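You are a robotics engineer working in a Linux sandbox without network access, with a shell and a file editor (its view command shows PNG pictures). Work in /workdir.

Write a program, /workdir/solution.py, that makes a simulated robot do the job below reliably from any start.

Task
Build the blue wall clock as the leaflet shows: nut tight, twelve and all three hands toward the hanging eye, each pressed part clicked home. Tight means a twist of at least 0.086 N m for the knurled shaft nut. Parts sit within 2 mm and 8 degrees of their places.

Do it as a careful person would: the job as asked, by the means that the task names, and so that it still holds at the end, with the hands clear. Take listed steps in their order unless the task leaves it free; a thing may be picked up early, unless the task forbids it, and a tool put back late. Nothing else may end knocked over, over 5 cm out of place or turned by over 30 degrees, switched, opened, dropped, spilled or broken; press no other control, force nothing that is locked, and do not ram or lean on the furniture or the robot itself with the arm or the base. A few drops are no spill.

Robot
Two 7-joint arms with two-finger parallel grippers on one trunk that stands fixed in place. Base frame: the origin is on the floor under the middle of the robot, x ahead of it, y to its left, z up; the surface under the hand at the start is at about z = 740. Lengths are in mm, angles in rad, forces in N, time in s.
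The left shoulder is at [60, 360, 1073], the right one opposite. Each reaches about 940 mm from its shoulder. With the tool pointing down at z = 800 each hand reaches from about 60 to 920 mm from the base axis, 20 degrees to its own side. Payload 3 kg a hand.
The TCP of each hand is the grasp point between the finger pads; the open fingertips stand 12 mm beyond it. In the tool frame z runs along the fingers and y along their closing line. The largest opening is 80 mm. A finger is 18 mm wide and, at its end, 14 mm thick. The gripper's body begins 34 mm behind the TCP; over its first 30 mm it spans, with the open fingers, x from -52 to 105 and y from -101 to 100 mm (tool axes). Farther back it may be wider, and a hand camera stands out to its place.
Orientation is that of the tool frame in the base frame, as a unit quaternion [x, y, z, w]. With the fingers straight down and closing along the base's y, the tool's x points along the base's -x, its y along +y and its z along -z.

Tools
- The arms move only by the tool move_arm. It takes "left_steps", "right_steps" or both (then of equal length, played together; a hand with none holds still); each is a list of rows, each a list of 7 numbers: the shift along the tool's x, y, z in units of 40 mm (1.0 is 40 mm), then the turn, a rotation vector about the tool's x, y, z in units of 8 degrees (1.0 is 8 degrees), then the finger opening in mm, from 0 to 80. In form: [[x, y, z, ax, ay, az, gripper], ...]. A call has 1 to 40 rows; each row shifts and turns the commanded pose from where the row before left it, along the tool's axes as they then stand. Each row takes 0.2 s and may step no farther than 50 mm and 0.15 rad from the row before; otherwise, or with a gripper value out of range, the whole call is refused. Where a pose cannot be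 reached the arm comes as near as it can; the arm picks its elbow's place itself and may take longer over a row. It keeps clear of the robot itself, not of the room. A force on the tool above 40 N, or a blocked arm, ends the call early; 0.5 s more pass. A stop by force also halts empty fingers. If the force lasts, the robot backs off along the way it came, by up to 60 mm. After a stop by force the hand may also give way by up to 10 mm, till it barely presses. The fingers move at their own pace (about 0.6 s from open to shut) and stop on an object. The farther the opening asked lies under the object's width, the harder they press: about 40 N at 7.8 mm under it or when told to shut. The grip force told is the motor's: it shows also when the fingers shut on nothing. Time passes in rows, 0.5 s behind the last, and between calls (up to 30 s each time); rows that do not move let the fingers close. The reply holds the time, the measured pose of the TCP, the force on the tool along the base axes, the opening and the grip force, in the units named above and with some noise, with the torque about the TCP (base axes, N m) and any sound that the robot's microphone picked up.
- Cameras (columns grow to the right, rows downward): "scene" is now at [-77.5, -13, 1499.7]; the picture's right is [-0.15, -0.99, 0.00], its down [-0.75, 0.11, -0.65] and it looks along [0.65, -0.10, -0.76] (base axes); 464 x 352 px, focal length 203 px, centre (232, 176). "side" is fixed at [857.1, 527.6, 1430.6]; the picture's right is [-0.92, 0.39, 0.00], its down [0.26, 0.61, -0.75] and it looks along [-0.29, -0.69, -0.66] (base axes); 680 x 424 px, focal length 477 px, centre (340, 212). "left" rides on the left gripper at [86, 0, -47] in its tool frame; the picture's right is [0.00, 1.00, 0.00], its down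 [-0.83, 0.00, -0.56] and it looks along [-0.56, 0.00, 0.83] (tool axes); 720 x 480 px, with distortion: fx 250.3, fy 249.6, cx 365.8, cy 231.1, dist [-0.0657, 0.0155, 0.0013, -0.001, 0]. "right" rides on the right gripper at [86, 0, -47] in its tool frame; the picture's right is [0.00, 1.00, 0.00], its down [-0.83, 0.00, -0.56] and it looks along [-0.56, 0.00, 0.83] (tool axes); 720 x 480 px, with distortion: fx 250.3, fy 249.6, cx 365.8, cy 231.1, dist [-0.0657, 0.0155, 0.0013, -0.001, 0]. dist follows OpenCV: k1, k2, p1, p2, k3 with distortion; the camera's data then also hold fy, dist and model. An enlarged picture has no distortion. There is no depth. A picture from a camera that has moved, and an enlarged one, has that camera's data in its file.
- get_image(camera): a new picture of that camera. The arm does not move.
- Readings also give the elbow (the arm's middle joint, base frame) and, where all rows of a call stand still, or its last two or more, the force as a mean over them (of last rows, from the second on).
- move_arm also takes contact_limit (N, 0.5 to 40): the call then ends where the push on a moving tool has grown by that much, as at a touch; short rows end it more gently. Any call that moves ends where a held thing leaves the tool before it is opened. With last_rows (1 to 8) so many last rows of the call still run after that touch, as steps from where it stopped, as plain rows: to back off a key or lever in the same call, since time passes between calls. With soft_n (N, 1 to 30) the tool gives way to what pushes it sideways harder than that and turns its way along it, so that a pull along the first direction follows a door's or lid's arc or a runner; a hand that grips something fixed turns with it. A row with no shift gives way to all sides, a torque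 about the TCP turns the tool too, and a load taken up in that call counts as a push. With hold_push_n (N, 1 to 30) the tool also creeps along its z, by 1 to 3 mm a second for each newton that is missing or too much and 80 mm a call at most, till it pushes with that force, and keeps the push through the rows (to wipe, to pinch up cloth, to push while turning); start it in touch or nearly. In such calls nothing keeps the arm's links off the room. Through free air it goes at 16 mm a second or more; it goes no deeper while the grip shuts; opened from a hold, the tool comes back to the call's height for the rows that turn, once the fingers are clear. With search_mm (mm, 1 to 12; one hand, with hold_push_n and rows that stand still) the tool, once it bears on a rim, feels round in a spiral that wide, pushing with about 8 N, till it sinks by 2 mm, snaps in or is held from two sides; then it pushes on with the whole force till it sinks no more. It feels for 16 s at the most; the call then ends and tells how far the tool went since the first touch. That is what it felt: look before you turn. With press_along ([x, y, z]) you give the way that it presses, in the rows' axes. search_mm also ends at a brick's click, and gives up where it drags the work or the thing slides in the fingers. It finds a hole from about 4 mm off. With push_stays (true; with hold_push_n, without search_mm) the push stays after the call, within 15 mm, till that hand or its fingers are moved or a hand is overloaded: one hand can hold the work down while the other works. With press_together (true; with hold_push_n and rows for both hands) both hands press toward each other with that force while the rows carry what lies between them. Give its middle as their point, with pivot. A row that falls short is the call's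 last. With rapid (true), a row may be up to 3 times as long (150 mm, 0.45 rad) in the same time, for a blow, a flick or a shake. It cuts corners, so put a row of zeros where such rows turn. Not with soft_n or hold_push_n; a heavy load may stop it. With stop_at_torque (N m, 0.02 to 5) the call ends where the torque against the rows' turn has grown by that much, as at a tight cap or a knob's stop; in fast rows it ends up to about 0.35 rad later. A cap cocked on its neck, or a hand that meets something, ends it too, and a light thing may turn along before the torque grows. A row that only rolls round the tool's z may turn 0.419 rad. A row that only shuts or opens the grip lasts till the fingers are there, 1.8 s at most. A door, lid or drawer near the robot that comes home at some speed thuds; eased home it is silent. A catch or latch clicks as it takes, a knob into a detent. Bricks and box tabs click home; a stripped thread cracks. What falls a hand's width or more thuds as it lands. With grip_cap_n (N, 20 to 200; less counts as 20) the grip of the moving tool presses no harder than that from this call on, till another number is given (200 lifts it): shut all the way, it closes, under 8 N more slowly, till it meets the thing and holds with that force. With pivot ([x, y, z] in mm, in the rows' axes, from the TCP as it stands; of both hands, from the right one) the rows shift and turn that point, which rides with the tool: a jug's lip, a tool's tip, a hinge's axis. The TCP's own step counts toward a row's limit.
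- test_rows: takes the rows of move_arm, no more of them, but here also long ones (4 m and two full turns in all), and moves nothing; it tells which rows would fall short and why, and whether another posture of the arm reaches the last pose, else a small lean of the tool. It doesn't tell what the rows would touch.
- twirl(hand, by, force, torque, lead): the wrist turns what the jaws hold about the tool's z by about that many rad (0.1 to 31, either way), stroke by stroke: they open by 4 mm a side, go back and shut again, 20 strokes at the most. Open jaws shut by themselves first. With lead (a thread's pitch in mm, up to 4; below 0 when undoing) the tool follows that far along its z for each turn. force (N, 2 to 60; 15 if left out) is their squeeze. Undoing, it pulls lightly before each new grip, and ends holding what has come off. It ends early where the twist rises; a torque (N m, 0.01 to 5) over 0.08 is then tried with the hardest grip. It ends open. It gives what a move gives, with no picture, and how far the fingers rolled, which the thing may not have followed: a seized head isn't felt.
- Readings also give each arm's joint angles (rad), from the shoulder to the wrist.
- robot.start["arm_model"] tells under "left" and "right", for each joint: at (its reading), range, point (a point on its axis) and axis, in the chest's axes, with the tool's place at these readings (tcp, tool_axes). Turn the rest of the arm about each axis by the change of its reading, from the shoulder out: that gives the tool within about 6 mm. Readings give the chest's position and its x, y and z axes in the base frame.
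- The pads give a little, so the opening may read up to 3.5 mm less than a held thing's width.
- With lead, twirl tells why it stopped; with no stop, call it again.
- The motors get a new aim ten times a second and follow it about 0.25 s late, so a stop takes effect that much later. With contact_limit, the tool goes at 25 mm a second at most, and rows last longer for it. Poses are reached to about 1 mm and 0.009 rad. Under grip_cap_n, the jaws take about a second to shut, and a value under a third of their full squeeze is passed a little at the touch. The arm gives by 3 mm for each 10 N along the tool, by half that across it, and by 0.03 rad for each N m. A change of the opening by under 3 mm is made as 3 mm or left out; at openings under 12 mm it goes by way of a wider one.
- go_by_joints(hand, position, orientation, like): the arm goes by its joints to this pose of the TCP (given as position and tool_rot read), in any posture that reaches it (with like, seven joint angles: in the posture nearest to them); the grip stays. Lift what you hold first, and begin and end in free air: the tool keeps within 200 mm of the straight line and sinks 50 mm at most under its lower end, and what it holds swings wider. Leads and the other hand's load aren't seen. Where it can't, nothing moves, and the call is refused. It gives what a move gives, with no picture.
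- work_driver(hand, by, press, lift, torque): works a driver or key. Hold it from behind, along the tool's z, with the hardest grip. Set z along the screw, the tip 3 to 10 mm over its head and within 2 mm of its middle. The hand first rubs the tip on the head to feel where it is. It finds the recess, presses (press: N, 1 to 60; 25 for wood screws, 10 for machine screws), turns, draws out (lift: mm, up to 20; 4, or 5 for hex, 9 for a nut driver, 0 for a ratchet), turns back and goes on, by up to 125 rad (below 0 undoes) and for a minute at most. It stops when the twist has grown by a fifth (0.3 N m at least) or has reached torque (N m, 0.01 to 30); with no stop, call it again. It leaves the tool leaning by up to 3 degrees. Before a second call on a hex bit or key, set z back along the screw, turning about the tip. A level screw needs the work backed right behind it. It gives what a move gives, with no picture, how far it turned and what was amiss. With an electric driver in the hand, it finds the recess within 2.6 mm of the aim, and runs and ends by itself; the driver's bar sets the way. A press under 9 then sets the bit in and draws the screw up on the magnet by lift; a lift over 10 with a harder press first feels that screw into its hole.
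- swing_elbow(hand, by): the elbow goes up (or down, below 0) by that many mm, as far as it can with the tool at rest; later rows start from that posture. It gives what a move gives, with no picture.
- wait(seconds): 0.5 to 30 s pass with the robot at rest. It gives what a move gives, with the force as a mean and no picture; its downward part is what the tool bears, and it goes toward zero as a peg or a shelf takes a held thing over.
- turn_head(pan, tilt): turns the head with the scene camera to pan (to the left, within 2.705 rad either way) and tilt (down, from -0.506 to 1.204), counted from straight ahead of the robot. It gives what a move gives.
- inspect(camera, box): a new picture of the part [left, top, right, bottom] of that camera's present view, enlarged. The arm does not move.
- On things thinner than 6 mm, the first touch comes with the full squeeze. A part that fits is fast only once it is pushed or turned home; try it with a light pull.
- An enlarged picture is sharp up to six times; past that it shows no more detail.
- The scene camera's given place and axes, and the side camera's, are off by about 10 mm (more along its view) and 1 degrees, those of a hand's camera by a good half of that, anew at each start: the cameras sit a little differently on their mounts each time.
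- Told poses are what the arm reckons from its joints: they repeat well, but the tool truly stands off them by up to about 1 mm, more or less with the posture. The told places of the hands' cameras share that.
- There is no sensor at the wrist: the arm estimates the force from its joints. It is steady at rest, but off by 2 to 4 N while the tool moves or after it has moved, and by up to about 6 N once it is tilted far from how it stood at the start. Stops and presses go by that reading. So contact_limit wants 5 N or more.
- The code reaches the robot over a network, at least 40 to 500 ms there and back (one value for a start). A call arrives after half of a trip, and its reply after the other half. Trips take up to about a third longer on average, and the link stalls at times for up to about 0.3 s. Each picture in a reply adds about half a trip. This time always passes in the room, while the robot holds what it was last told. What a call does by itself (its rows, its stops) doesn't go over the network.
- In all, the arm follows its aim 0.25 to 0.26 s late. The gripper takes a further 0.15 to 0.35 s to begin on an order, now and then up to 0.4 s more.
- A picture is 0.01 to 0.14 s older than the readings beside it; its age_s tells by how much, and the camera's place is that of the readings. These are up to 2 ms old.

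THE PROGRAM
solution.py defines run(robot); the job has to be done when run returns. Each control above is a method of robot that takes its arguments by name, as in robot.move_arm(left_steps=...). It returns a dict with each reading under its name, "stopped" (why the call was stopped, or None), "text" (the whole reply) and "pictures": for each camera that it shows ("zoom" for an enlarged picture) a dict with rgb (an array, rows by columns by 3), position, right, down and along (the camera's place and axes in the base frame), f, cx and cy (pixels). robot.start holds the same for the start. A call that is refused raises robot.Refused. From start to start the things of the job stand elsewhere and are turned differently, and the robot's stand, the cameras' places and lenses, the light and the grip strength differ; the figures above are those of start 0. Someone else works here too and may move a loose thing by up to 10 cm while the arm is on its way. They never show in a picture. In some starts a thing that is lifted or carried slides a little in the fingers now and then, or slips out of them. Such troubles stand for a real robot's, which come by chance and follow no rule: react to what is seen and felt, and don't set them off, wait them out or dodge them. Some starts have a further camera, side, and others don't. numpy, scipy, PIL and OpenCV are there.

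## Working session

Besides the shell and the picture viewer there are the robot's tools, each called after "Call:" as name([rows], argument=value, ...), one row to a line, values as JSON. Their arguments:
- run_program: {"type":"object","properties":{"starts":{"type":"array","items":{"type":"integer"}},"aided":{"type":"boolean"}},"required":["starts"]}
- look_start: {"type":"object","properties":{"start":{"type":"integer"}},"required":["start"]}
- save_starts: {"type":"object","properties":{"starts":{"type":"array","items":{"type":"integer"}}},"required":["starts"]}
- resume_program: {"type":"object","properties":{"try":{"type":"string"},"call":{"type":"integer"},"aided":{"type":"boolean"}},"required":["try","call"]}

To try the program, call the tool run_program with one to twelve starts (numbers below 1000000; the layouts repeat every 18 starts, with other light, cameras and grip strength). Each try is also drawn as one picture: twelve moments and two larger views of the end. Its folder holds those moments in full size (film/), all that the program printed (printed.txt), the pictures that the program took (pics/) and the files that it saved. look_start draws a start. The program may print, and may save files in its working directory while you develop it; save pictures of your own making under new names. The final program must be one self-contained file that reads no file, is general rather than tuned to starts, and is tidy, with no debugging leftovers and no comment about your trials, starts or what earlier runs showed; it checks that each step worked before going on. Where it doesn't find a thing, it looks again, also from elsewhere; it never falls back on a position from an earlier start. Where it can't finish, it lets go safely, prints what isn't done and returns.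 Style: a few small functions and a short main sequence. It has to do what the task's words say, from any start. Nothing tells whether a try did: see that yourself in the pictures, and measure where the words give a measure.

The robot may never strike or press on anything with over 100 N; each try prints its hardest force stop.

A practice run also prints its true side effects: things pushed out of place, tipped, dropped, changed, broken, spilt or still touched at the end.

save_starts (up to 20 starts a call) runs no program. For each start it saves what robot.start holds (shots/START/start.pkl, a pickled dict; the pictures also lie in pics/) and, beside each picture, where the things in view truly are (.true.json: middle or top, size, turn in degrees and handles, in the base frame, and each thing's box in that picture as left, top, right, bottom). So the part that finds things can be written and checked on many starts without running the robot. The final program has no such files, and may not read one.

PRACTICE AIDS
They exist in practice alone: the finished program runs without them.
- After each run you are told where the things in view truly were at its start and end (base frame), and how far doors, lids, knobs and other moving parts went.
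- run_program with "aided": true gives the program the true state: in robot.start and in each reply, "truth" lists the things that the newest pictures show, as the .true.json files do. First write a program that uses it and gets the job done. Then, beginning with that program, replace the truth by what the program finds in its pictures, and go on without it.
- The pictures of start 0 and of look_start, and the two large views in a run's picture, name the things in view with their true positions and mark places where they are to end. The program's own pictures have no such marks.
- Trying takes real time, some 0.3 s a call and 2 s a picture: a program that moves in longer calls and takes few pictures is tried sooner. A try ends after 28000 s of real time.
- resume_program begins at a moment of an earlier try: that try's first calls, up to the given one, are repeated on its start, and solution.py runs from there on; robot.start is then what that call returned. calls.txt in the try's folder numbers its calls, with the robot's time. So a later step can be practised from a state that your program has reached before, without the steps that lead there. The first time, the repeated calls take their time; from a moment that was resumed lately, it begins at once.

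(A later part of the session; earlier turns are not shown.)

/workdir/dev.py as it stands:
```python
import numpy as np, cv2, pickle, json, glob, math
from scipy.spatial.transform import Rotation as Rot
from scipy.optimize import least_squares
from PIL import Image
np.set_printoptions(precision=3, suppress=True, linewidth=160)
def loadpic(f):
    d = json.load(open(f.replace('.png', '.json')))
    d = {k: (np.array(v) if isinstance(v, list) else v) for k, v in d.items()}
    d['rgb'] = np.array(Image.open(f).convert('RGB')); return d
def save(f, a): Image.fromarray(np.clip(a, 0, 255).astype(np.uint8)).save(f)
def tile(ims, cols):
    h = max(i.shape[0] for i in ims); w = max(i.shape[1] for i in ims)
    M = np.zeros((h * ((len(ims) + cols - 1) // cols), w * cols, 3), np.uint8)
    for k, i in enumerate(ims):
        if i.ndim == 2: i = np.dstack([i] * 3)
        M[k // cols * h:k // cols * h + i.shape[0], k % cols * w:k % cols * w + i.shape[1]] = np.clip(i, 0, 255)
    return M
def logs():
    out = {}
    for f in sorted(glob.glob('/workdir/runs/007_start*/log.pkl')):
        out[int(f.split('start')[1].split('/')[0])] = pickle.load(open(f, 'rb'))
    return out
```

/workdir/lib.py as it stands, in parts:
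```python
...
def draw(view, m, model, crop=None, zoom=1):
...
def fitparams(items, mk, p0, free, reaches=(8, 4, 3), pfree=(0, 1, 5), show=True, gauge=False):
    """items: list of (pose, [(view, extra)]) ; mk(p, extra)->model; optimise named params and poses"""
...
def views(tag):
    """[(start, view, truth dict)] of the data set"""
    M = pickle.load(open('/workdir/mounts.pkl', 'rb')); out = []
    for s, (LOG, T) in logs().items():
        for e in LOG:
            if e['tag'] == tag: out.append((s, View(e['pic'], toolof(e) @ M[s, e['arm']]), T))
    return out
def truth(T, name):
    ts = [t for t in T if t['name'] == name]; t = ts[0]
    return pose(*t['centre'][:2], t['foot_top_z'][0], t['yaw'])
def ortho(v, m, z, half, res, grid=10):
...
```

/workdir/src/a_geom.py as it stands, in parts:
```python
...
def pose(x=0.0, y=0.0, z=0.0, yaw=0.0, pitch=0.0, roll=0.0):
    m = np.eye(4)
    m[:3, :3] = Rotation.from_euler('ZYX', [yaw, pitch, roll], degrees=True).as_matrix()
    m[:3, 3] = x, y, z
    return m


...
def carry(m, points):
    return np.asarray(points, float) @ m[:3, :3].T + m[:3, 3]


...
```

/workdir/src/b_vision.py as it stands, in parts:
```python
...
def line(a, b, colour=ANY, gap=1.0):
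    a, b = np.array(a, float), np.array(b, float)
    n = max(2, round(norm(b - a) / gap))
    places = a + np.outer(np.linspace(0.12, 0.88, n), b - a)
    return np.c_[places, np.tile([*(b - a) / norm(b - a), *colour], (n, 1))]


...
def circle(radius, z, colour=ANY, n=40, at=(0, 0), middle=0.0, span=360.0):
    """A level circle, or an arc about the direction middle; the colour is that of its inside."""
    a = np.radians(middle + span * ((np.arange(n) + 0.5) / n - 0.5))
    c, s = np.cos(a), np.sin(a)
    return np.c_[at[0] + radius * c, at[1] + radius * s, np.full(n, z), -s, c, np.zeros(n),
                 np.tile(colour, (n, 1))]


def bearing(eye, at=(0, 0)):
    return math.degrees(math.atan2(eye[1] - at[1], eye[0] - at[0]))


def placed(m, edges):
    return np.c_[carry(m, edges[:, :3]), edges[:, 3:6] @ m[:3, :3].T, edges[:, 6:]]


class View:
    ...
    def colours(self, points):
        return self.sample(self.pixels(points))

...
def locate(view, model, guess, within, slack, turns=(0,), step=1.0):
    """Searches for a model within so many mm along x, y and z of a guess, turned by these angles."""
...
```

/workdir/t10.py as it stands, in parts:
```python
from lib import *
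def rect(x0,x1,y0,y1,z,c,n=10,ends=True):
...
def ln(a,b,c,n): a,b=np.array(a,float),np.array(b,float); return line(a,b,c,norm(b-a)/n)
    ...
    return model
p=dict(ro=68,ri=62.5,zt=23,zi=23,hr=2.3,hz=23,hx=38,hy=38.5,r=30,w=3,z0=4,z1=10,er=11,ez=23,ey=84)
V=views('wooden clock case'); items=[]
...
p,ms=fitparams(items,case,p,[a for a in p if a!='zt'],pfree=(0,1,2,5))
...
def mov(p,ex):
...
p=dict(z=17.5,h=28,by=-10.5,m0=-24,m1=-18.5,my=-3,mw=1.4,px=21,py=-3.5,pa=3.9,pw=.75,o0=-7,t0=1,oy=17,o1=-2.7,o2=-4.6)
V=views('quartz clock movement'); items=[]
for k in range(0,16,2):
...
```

View /tmp/a.png

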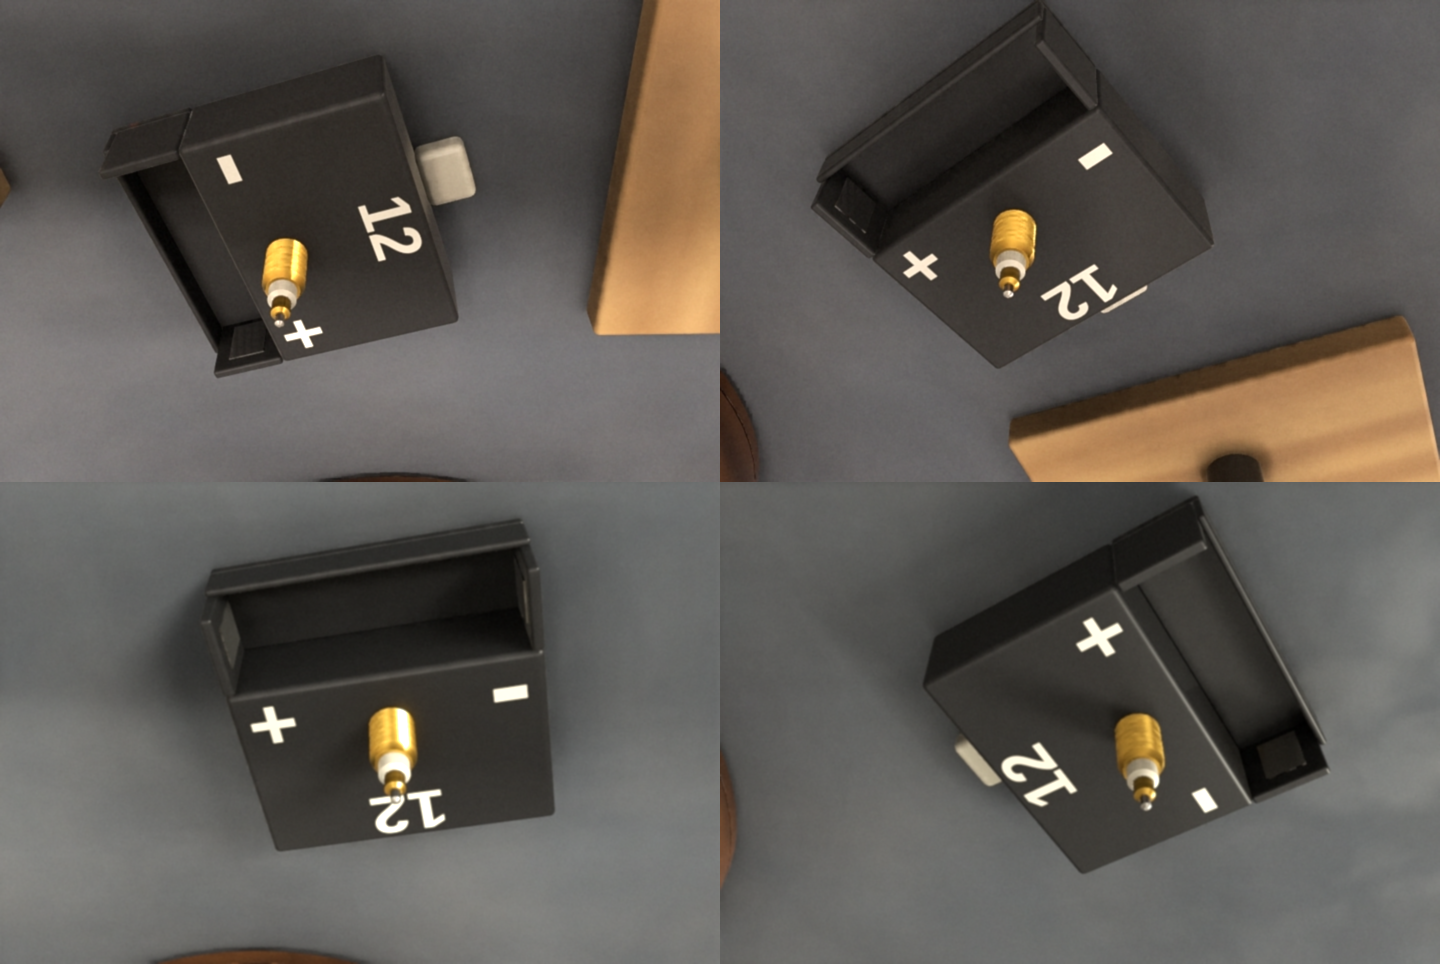

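View /tmp/b.png

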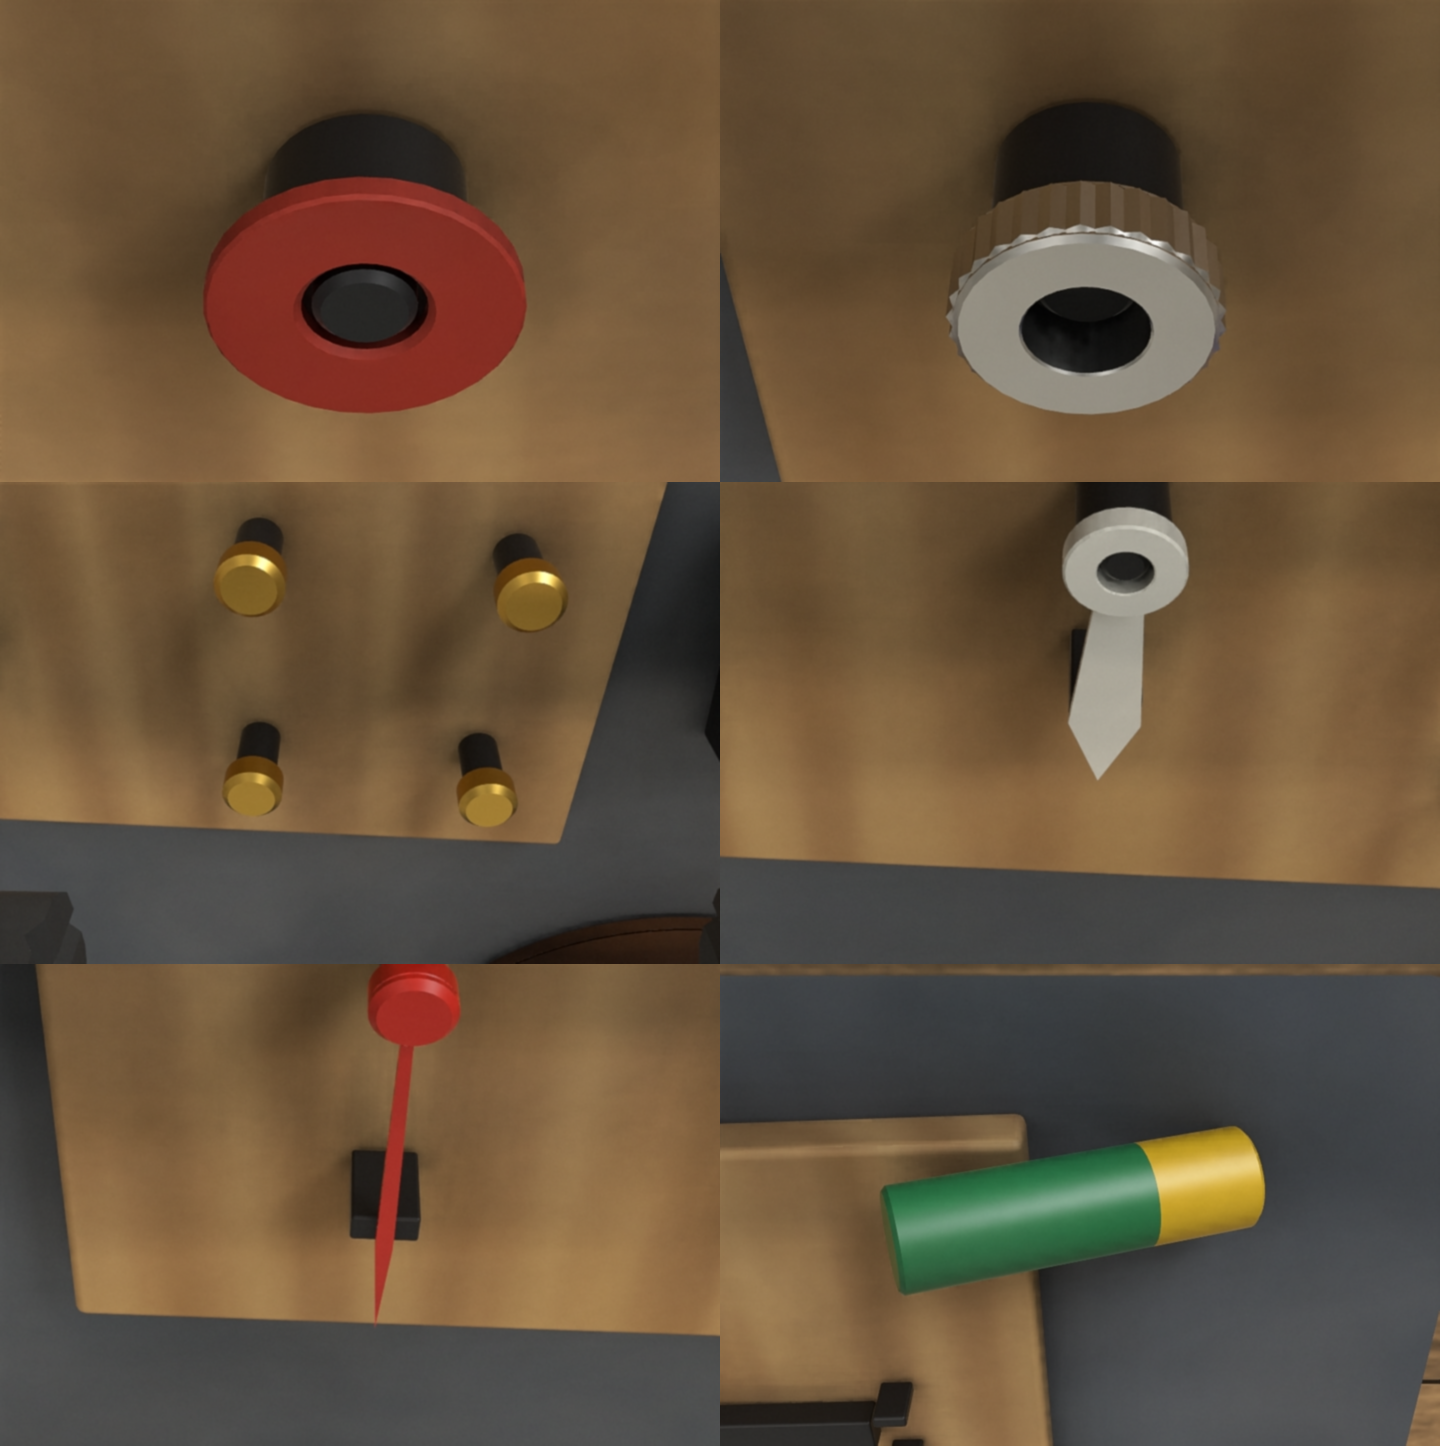

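```bash
cd /workdir && cat > t11.py <<'E'
from lib import *
exec(open('t10.py').read().split("p=dict(ro=68")[0].split('from lib import *')[1])
src=open('t10.py').read(); exec('def mov'+src.split('def mov')[1].split("V=views('quartz")[0])
p.update(h=27.7,by=-10.85,m0=-24.48,m1=-18.61,my=-3.09,mw=1.4,px=20.83,py=-3.81,pa=3.98,pw=.91,oy=16.68,o1=-2.46,o2=-4.44)
V=views('quartz clock movement'); items=[]
def drum(r,z0,z1,eye,c=ANY):
    b=bearing(eye); d=norm(eye[:2]); a=math.degrees(math.acos(min(1,r/d)))
    P=lambda t,z:(r*math.cos(math.radians(t)),r*math.sin(math.radians(t)),z)
    return [ln(P(b+a,z0),P(b+a,z1),c,5),ln(P(b-a,z1),P(b-a,z0),c,5)]
for k in range(0,16,2):
    s,v,T=V[k]; vs=[V[k][1],V[k+1][1]]
    m,q=fit([(v,mov(p,0)) for v in vs],truth(T,'quartz clock movement')@pose(y=-5),(2,2,1,0,0,1),1.5); items.append((m,[(v,0) for v in vs]))
pickle.dump([m for m,_ in items],open('/tmp/movposes.pkl','wb'))
ims=[]
for m,vs in items[:4]:
    v=vs[1][0]; eye=carry(inv(m),v.eye); print(eye, m[:3,3])
    e=np.r_[eye[:2]/norm(eye[:2]),0]; u=np.array([-e[1],e[0],0])
    res=.04; U,Z=np.meshgrid(np.arange(-7,7,res),np.arange(41,8,-res))
    im=np.clip(v.colours(carry(m,U[...,None]*u+Z[...,None]*[0,0,1]))*1.2,0,255).astype(np.uint8).copy()
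    for z in range(9,41):
        cv2.line(im,(0,round((41-z)/res)),(10,round((41-z)/res)),(0,255,0)); cv2.putText(im,str(z),(12,round((41-z)/res)+4),0,.35,(0,255,0))
        for x in range(-6,7): cv2.circle(im,(round((x+7)/res),round((41-z)/res)),1,(0,255,0) if x else (255,0,0),-1)
    ims.append(im)
save('/tmp/a.png',tile(ims,4))
E
python3 t11.py
```

```text
[-65.465 -67.79  146.403] [580.692 -35.252 740.508]
[ 83.382 -30.525 133.901] [472.972  28.705 739.59 ]
[ 46.167  98.134 157.109] [ 639.906 -155.275  740.633]
[ 86.649 -36.885 136.3  ] [580.328 120.133 739.701]
```

View /tmp/a.png

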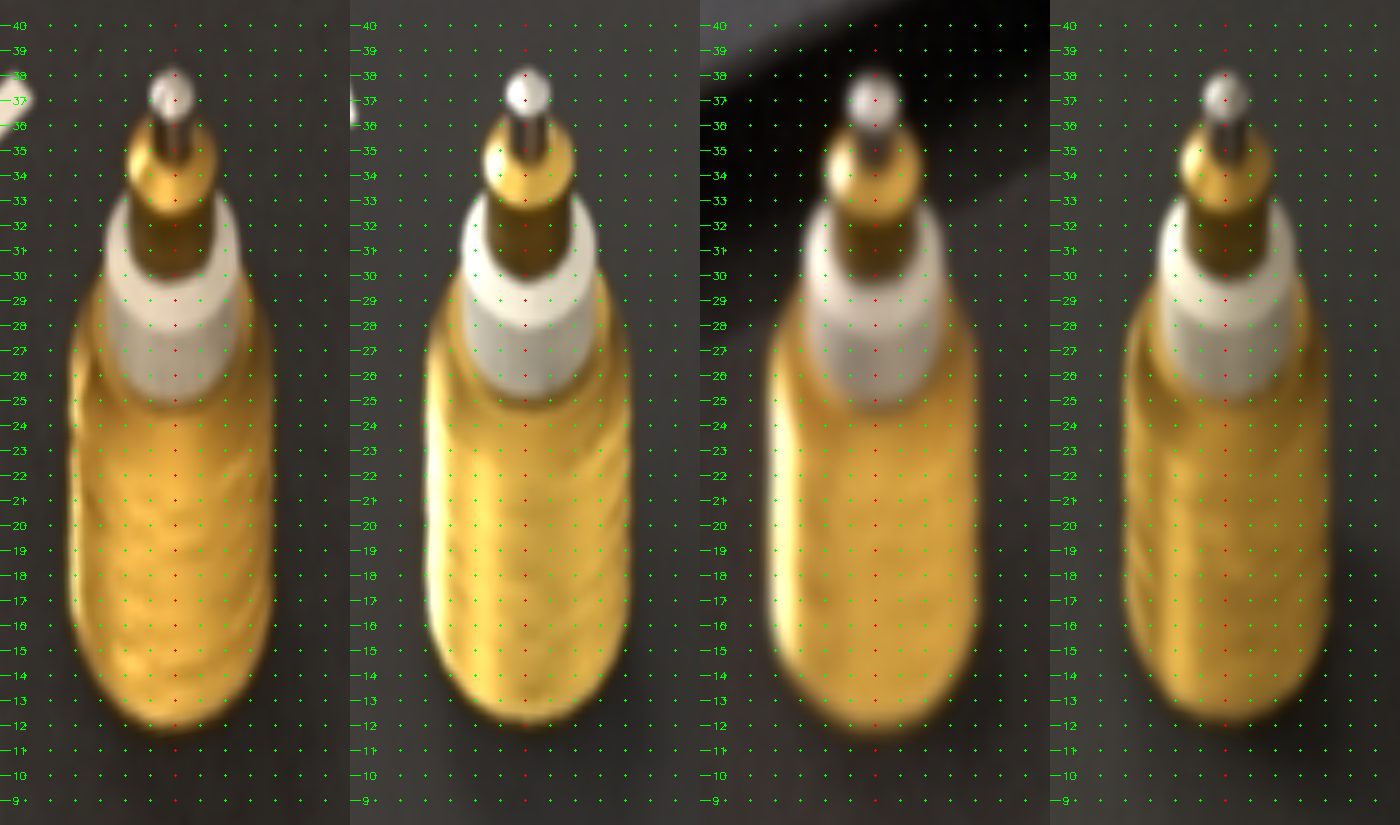

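```bash
cd /workdir && cat > /tmp/v2.py <<'E'
import sys; sys.path.insert(0,'/workdir')
from lib import *
ims=[]
V=views('blue dial pan'); ims+= [V[0][1].rgb*1.2, V[4][1].rgb*1.2]
V=views('glazed clock bezel'); ims+=[V[0][1].rgb*1.2,V[3][1].rgb*1.2]
V=views('brass shaft washer'); ims+=[V[1][1].rgb*1.1]
V=views('long clock hand'); ims+=[V[0][1].rgb*1.1]
save('/tmp/a.png',tile(ims,2))
E
python3 /tmp/v2.py
```

```text
(no output)
```

View /tmp/a.png

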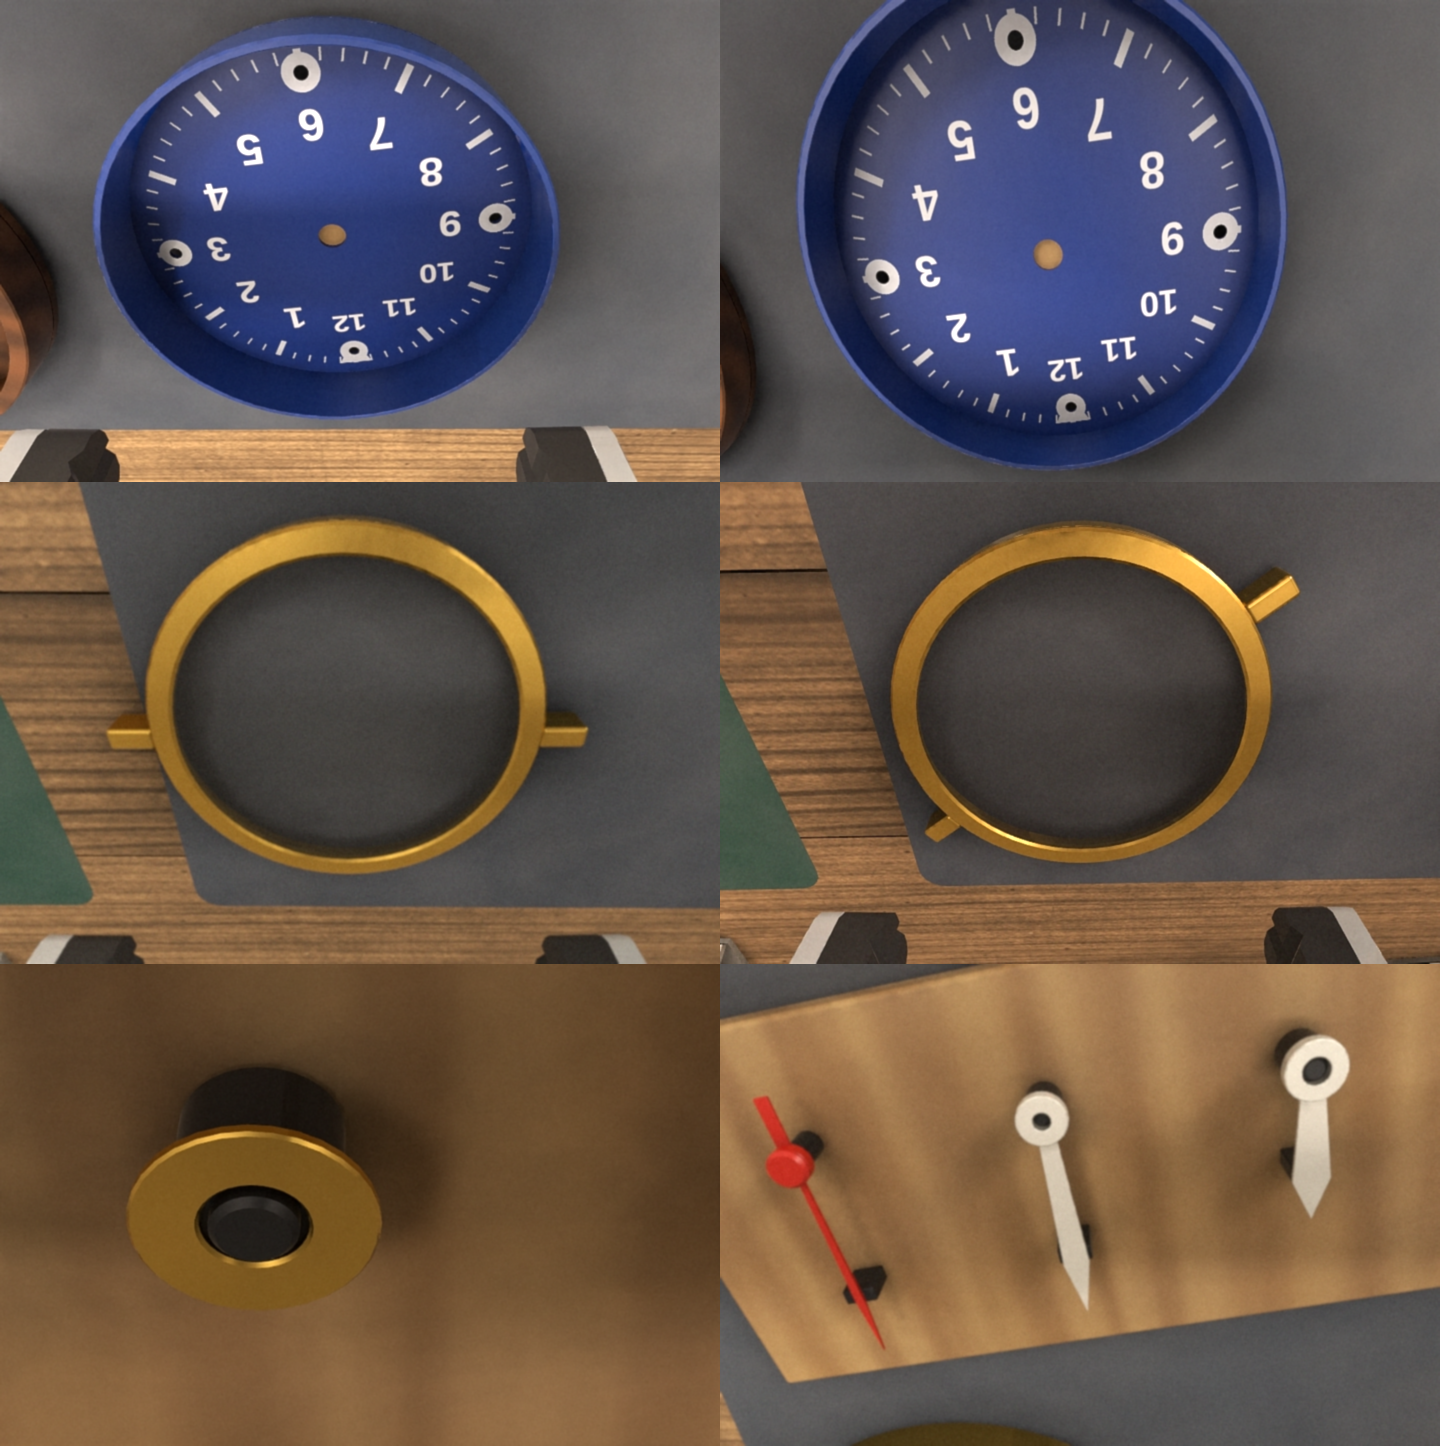

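```bash
cd /workdir && cat > t12.py <<'E'
from lib import *
def ln(a,b,c,n): a,b=np.array(a,float),np.array(b,float); return line(a,b,c,norm(b-a)/n)
def rect(x0,x1,y0,y1,z,c,n=4,k=2):
    P=[(x0,y0),(x1,y0),(x1,y1),(x0,y1)]
    return np.vstack([ln((*P[i],z),(*P[(i+1)%4],z),c,n if i%2 else k) for i in range(4)])
def dial(p,ex):
    def model(eye):
        E=[circle(p['ch'],0,ANY,12)]
        for k in range(12):
            if k%3: E.append(placed(pose(yaw=30*k),rect(-p['tw'],p['tw'],p['t0'],p['t1'],0,LIGHT)))
            else: E+=[placed(pose(yaw=30*k),np.vstack([circle(p['rr'],p['rz'],LIGHT,10,(0,p['ry']),-90,220),circle(p['rh'],p['rz'],DARK,10,(0,p['ry']))]))]
        E+=[circle(p['ro'],p['zt'],ANY,40,middle=bearing(eye)+180,span=160),circle(p['ri'],p['zt'],DARK,40)]
        return np.vstack(E)
    return model
p=dict(ch=4.3,tw=1.1,t0=49.4,t1=57,rr=5.3,rz=0,ry=53,rh=2,ro=64,ri=62,zt=20)
if __name__=='__main__':
  V=views('blue dial pan'); items=[]
  for k in range(0,40,5):
    s,v,T=V[k]; vs=[V[k+j][1] for j in (0,1,2,4)]
    m,q=fit([(v,dial(p,0)) for v in vs],truth(T,'blue dial pan')@pose(z=8),(2,2,2,0,0,1),1.5); items.append((m,[(v,0) for v in vs])); print(m[:3,3],q)
  p,ms=fitparams(items,dial,p,[a for a in p],pfree=(0,1,2,5),reaches=(6,3))
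  print([round(m[2,3]-740,1) for m in ms])
  save('/tmp/a.png',tile([ortho(items[0][1][3][0],ms[0],0,62,.125,5),draw(items[0][1][0][0],ms[0],dial(p,0),15,700)],2))
E
python3 t12.py
```

```text
[714.71  158.003 754.406] 0.7425373134328358
[636.288 198.4   753.847] 0.5848880597014925
[612.121 160.298 753.636] 0.6865671641791045
[766.044 329.584 754.048] 0.6222014925373134
[653.098 353.714 753.945] 0.648320895522388
[707.432 220.668 754.232] 0.7238805970149254
[604.699 178.781 754.111] 0.6977611940298507
[725.295 301.771 753.626] 0.6632462686567164
{'ch': 4.2, 'tw': 1.08, 't0': 49.33, 't1': 57.13, 'rr': 5.15, 'rz': -0.0, 'ry': 51.08, 'rh': 1.79, 'ro': 63.71, 'ri': 62.11, 'zt': 20.25} med 0.28
[np.float64(14.3), np.float64(13.8), np.float64(13.5), np.float64(13.9), np.float64(13.8), np.float64(14.1), np.float64(14.0), np.float64(13.3)]
```

View /tmp/a.png

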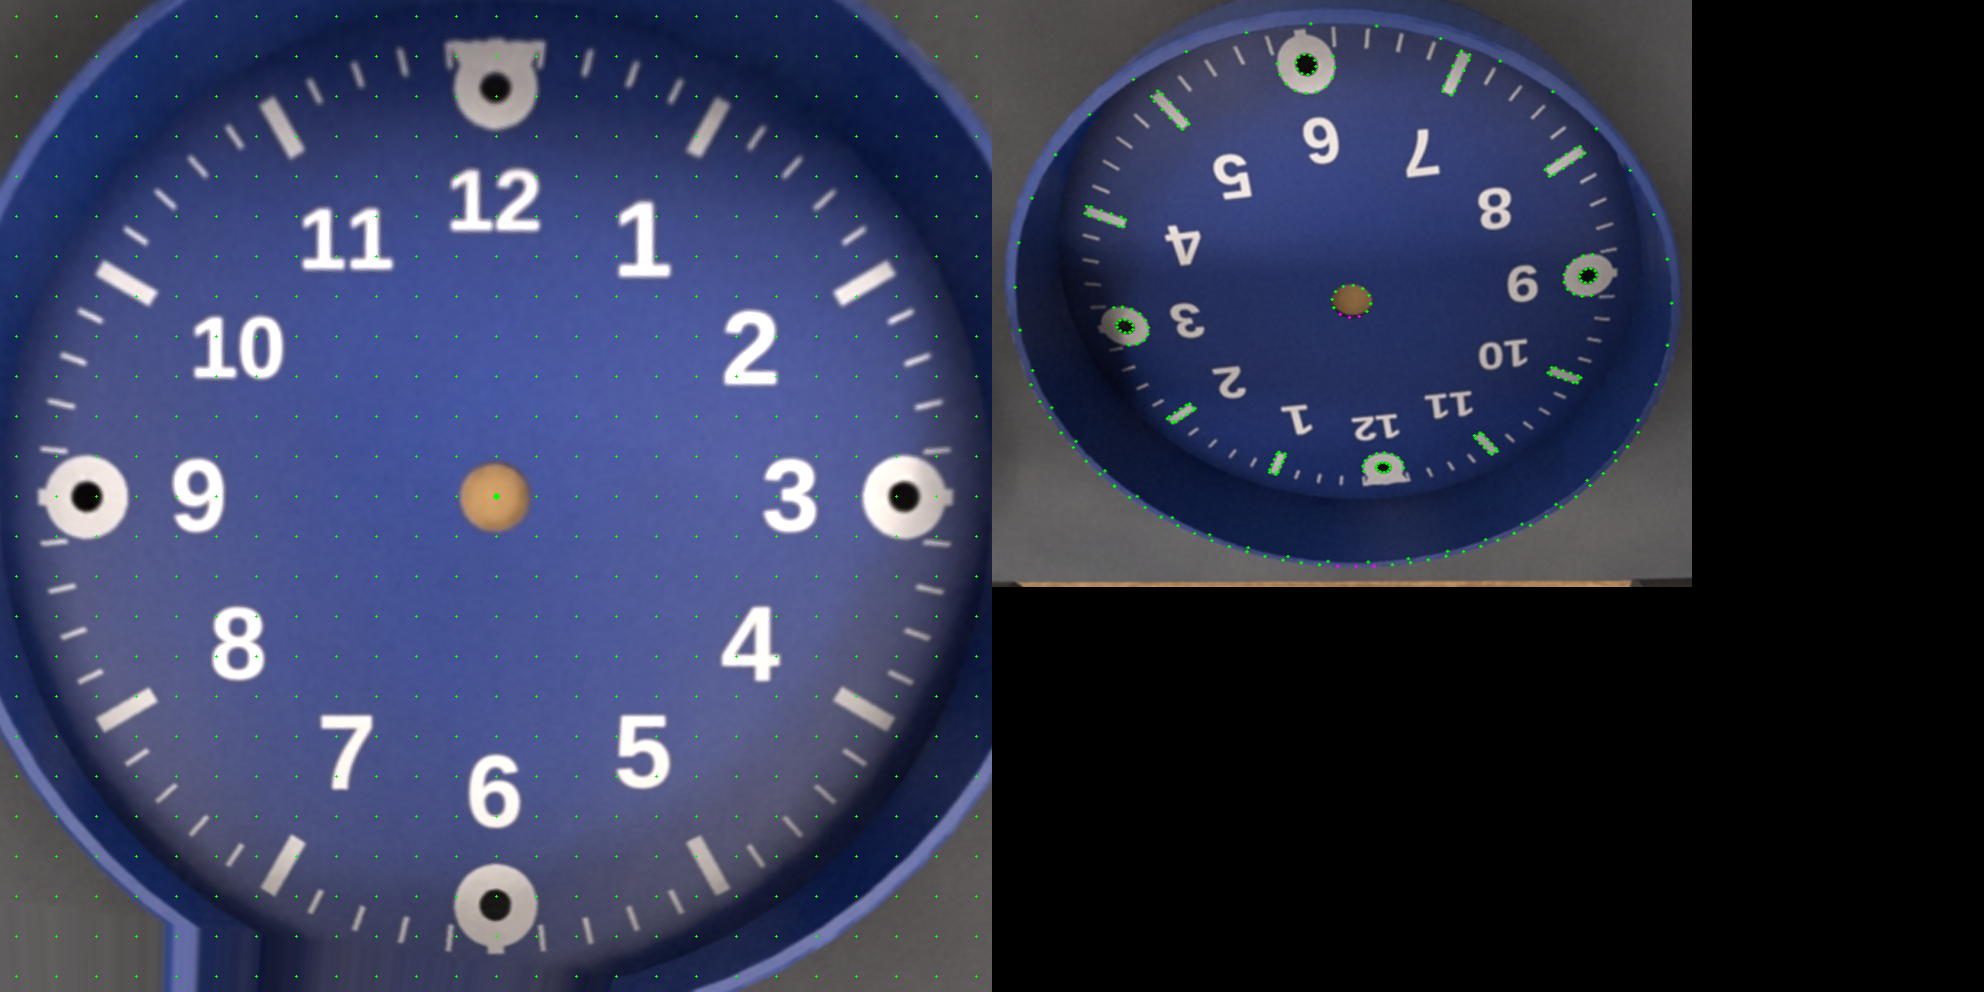

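```bash
cd /workdir && cat > t13.py <<'E'
from t12 import *
RED=(.75,-.45,-.45); GOLD=(.7,.45,-.55)
def disc(r,z0,z1,eye,c=ANY,n=24):
    b=bearing(eye)
    return [circle(r,z1,c,n,middle=b+180,span=170),circle(r,z0,c,n,middle=b,span=170)]
def washer(p,ex):
    def model(eye):
        b=bearing(eye)
        return np.vstack([*disc(p['r'],0,p['h'],eye,ex),circle(p['ri'],p['h'],DARK,12,middle=b,span=140),circle(p['ri'],0,DARK,12,middle=b+180,span=120)])
    return model
def nut(p,ex):
    def model(eye):
        b=bearing(eye)
        return np.vstack([circle(p['r'],p['h'],LIGHT,30,middle=b+180,span=150),circle(p['ri'],p['h'],DARK,30),circle(p['r2'],p['h2'],LIGHT,20,middle=b,span=140)])
    return model
ims=[]
for tag,mk,ex,p,free,k0,st in (('rubber shaft washer',washer,RED,dict(r=10.5,h=2,ri=4.3),['r','h','ri'],0,1),('brass shaft washer',washer,ANY,dict(r=9.5,h=1,ri=4.3),['r','h','ri'],1,2),('knurled shaft nut',nut,0,dict(r=8,h=5.5,ri=4,r2=8,h2=5),['r','ri','r2','h2'],0,1)):
    items=[]
    for s,v,T in views(tag)[k0::st]:
        m,q=locate(v,mk(p,ex),truth(T,tag),(3,3,0),(2,2,0,0,0,0),step=.5); items.append((m,[(v,ex)]))
    p,ms=fitparams(items,mk,p,free,pfree=(0,1),reaches=(6,3))
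    for (m,vs) in items: 
        m2,q=fit([(vs[0][0],mk(p,ex))],m,(2,2,2,0,0,0),.5); print(m2[:3,3],round(q,2),end='; ')
    print()
    ims.append(draw(items[2][1][0][0],ms[2],mk(p,ex),15,400))
for tag in ('short clock hand','long clock hand','sweep hand'):
    V=views(tag)
    for s,v,T in ([V[2]] if tag!='long clock hand' else [V[5]]):
        ims.append(ortho(v,truth(T,tag),.5,36,.13,5))
save('/tmp/a.png',tile(ims,3))
E
python3 t13.py
```

```text
{'r': 11.04, 'h': 1.62, 'ri': 4.57} med 0.23
[561.002 170.495 759.514] 0.88; [465.062 222.491 759.224] 0.88; [465.92  188.095 758.944] 0.81; [549.023 393.75  759.122] 0.86; [446.315 400.757 758.761] 0.9; [502.143 265.074 758.83 ] 0.89; [457.647 230.866 759.411] 0.86; [544.13  351.285 758.588] 0.86; 
{'r': 9.91, 'h': 0.51, 'ri': 4.63} med 0.23
[561.74  116.167 759.842] 0.94; [467.234 167.275 758.828] 0.94; [464.635 134.001 758.963] 0.89; [548.415 339.909 759.619] 0.94; [436.718 346.351 758.988] 0.93; [511.247 211.143 759.286] 0.9; [457.973 177.01  759.231] 0.93; [536.296 296.795 759.454] 0.9; 
{'r': 8.73, 'ri': 4.31, 'r2': 8.31, 'h2': 4.61} med 0.2
[560.665  60.455 760.226] 0.89; [468.737 112.689 759.361] 0.79; [462.028  79.053 759.495] 0.9; [545.567 284.874 760.186] 0.31; [425.375 292.228 759.494] 0.9; [517.845 156.658 761.134] 0.51; [455.66  121.687 759.741] 0.86; [526.671 241.714 759.633] 0.26; 
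```

View /tmp/a.png

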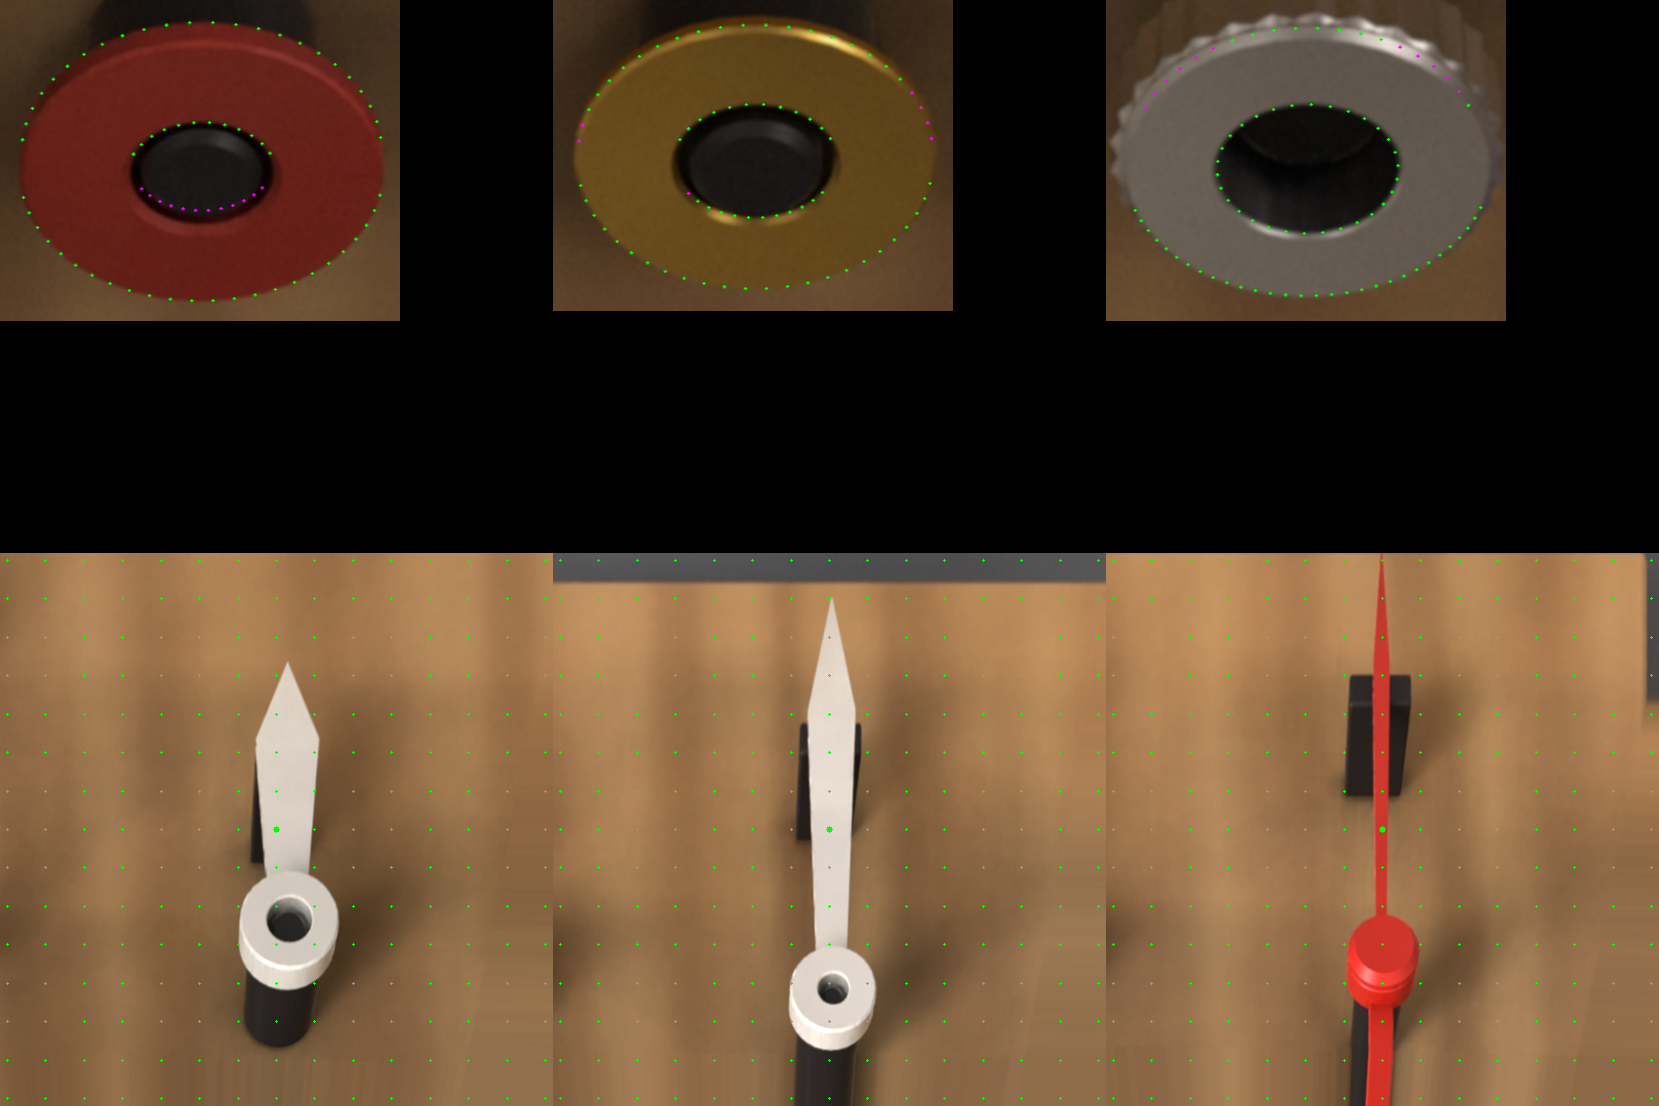

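```bash
cd /workdir && cat > t14.py <<'E'
from t12 import *
RED=(.75,-.45,-.45); GOLD=(.7,.45,-.55); PALE=(.2,.5,.85); GREEN=(-.7,.7,0)
def disc(r,z0,z1,eye,c=ANY,n=24):
    b=bearing(eye)
    return [circle(r,z1,c,n,middle=b+180,span=170),circle(r,z0,c,n,middle=b,span=170)]
def blade(pts,z,c,n=8):
    E=[]
    for a,b in zip(pts,pts[1:]):
        E+=[ln((*a,z),(*b,z),c,n),ln((-b[0],b[1],z),(-a[0],a[1],z),c,n)]
    return E
def hand(p,ex):
    def model(eye):
        b=bearing(eye); c=RED if ex else PALE
        E=disc(p['r'],p['z0'],p['h'],eye,c,16)+blade([(p['w0'],9),(p['w1'],p['y1']),(0,p['y2'])],p['zb'],c)
        if ex: E+=blade([(p['tw'],-14),(p['tw'],-8)],p['zb'],c,4)
        else: E+=[circle(p['ri'],p['h'],DARK,12)]
        return np.vstack(E)
    return model
ims=[]
Vw=views('long clock hand')[0::2]
for tag,ex,p,dy,V in (('short clock hand',0,dict(r=6,z0=0,h=3,w0=2.8,w1=4.1,y1=26,y2=36,zb=.7,ri=2.8),-15,views('short clock hand')),('long clock hand',0,dict(r=5.5,z0=0,h=3,w0=2.1,w1=3.1,y1=38,y2=53,zb=.7,ri=1.9),-23.5,views('long clock hand')[1::2]),('sweep hand',1,dict(r=4.5,z0=0,h=3.6,w0=.7,w1=1,y1=39,y2=55,zb=.7,tw=1.5),-19,views('sweep hand'))):
    items=[]
    for (s,v,T),(_,v2,_) in zip(V,Vw):
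        m,q=locate(v,hand(p,ex),truth(T,tag)@pose(y=dy),(3,3,0),(2,2,0,0,0,2),step=.5)
        m,q=fit([(v,hand(p,ex)),(v2,hand(p,ex))],m,(2,2,1,0,0,1),1)
        items.append((m,[(v,ex),(v2,ex)]))
    p,ms=fitparams(items,hand,p,[a for a in p if a!='z0'],pfree=(0,1,2,5),reaches=(6,3))
    print([round(float(m[2,3]),1) for m in ms])
    ims.append(draw(items[2][1][0][0],ms[2],hand(p,ex),15,400))
def stud(p,ex):
    def model(eye):
        b=bearing(eye); d=norm(eye[:2])
        return np.vstack([circle(p['r'],p['z0'],GOLD,16,middle=b,span=170),circle(p['r'],p['z1'],GOLD,16,middle=b+180,span=190),circle(p['rt'],0,ANY,10,middle=b,span=140)])
    return model
p=dict(r=5.5,z0=-6,z1=-1.2,rt=4.2); items=[]
for s,v,T in views('hour stud'):
    for c in {tuple(t['centre']) for t in T if t['name']=='hour stud'}:
        m,q=locate(v,stud(p,0),pose(c[0],c[1],767),(3,3,0),(2,2,0,0,0,0),step=.5); items.append((m,[(v,0)]))
p,ms=fitparams(items,stud,p,list(p),pfree=(0,1),reaches=(6,3))
ims.append(draw(items[2][1][0][0],ms[2],stud(p,0),15,400))
def battery(p,ex):
    def model(eye):
        r=p['r']; b=math.atan2(eye[2],eye[1]); a=math.acos(r/math.hypot(eye[1],eye[2]))
        P=lambda x,t,r=r:(x,r*math.cos(t),r*math.sin(t))
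        E=[]
        for x0,x1,c in((-24,p['xs'],GREEN),(p['xs'],24,GOLD)):
            E+=[ln(P(x1,b-a),P(x0,b-a),c,12),ln(P(x0,b+a),P(x1,b+a),c,12)]
        ring=lambda x,c,r=r,mid=0,span=140: placed(pose(x=x)@np.array([[0,0,1,0],[1,0,0,0],[0,1,0,0],[0,0,0,1.]]),circle(r,0,c,12,middle=math.degrees(b)+mid,span=span))
        E+=[ring(p['xs'],(-.9,-.4,.1)),ring(p['x0'],(.7,-.7,0),mid=180*(eye[0]<p['x0'])+0)*([1,1,1,-1,-1,-1,1,1,1] if eye[0]<p['x0'] else 1),ring(p['x1'],GOLD,mid=180*(eye[0]>p['x1']))*([1,1,1,-1,-1,-1,1,1,1] if eye[0]>p['x1'] else 1)]
        return np.vstack(E)
    return model
p=dict(r=7.1,xs=11,x0=-25,x1=24); items=[]
for s,v,T in views('clock battery'):
    t=[t for t in T if t['name']=='clock battery'][0]
    m,q=max((locate(v,battery(p,0),pose(*t['centre'],t['yaw'],sg*t['tilt']),(3,3,0),(2,2,0.1,0,0,2),turns=(0,),step=1) for sg in(1,-1)),key=lambda f:f[1]); items.append((m,[(v,0)])); print(m[:3,3],t['centre'],t['tilt'],q)
p,ms=fitparams(items,battery,p,['r','xs','x1'],pfree=(0,1,5),reaches=(8,6,3))
ims+=[draw(items[k][1][0][0],ms[k],battery(p,0),15,400) for k in (1,2)]
def bezel(p,ex):
    def model(eye):
        b=bearing(eye)
        E=[circle(p['r'],p['zo'],GOLD,30,middle=b+180,span=140),circle(p['r'],p['z0'],GOLD,30,middle=b,span=140),circle(p['ri'],p['zi'],tuple(-np.array(GOLD)),60)]
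        for k in (0,180):
            e=carry(pose(yaw=-k),eye); w=p['w']
            z=lambda out:p['l0'] if out else p['l1']
            E.append(placed(pose(yaw=k),np.vstack([ln((70,-w,z(e[1]<-w)),(p['l'],-w,z(e[1]<-w)),GOLD,6),ln((p['l'],w,z(e[1]>w)),(70,w,z(e[1]>w)),GOLD,6),ln((p['l'],-w,z(e[0]>p['l'])),(p['l'],w,z(e[0]>p['l'])),GOLD,4)])))
        return np.vstack(E)
    return model
p=dict(r=67,zo=9,z0=0,ri=59,zi=14,w=3.5,l=83,l0=2,l1=13); items=[]
for s,v,T in views('glazed clock bezel'):
    m,q=fit([(v,bezel(p,0))],truth(T,'glazed clock bezel'),(2,2,0,0,0,1),2); items.append((m,[(v,0)]))
p,ms=fitparams(items,bezel,p,list(p),pfree=(0,1,5),reaches=(8,6,3))
ims+=[draw(items[k][1][0][0],ms[k],bezel(p,0),15,500) for k in (1,2)]
save('/tmp/a.png',tile(ims,4))
E
python3 t14.py
```

```text
{'r': 6.11, 'h': 2.71, 'w0': 2.82, 'w1': 4.08, 'y1': 24.88, 'y2': 34.87, 'zb': 1.05, 'ri': 2.8} med 0.24
[759.3, 760.5, 760.0, 760.4, 761.3, 760.9, 760.0, 759.1]
{'r': 5.34, 'h': 2.8, 'w0': 2.08, 'w1': 3.14, 'y1': 37.57, 'y2': 52.68, 'zb': 0.71, 'ri': 1.92} med 0.26
[758.7, 761.0, 760.0, 759.4, 760.6, 760.0, 759.1, 758.7]
{'r': 4.35, 'h': 3.52, 'w0': 0.74, 'w1': 1.14, 'y1': 38.39, 'y2': 57.19, 'zb': 0.47, 'tw': 1.61} med 0.22
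[759.4, 759.6, 759.8, 759.9, 760.5, 760.1, 759.7, 759.5]
{'r': 5.45, 'z0': -5.76, 'z1': -1.7, 'rt': 4.25} med 0.11
[458.754  86.001 747.026] [458.0, 83.0, 747.0] 0 0.5714285714285714
[416.567 348.265 754.007] [417.0, 348.0, 754.0] 18 0.5833333333333334
[403.373 155.073 747.01 ] [403.0, 152.0, 747.0] 0 0.5714285714285714
[594.135 396.217 755.998] [597.0, 397.0, 756.0] 11 0.4166666666666667
[388.601 505.239 747.04 ] [385.0, 504.0, 747.0] 0 0.6071428571428571
[426.109 389.859 747.012] [425.0, 389.0, 747.0] 0 0.5833333333333334
[558.914 324.726 746.998] [559.0, 321.0, 747.0] 29 0.05952380952380952
[480.353 389.503 752.985] [482.0, 390.0, 753.0] 13 0.5714285714285714
{'r': 7.11, 'xs': 11.13, 'x1': 25.38} med 0.02
{'r': 67.68, 'zo': 7.04, 'z0': 12.46, 'ri': 59.46, 'zi': 13.01, 'w': 3.49, 'l': 82.68, 'l0': 1.45, 'l1': 13.78} med 0.25
```

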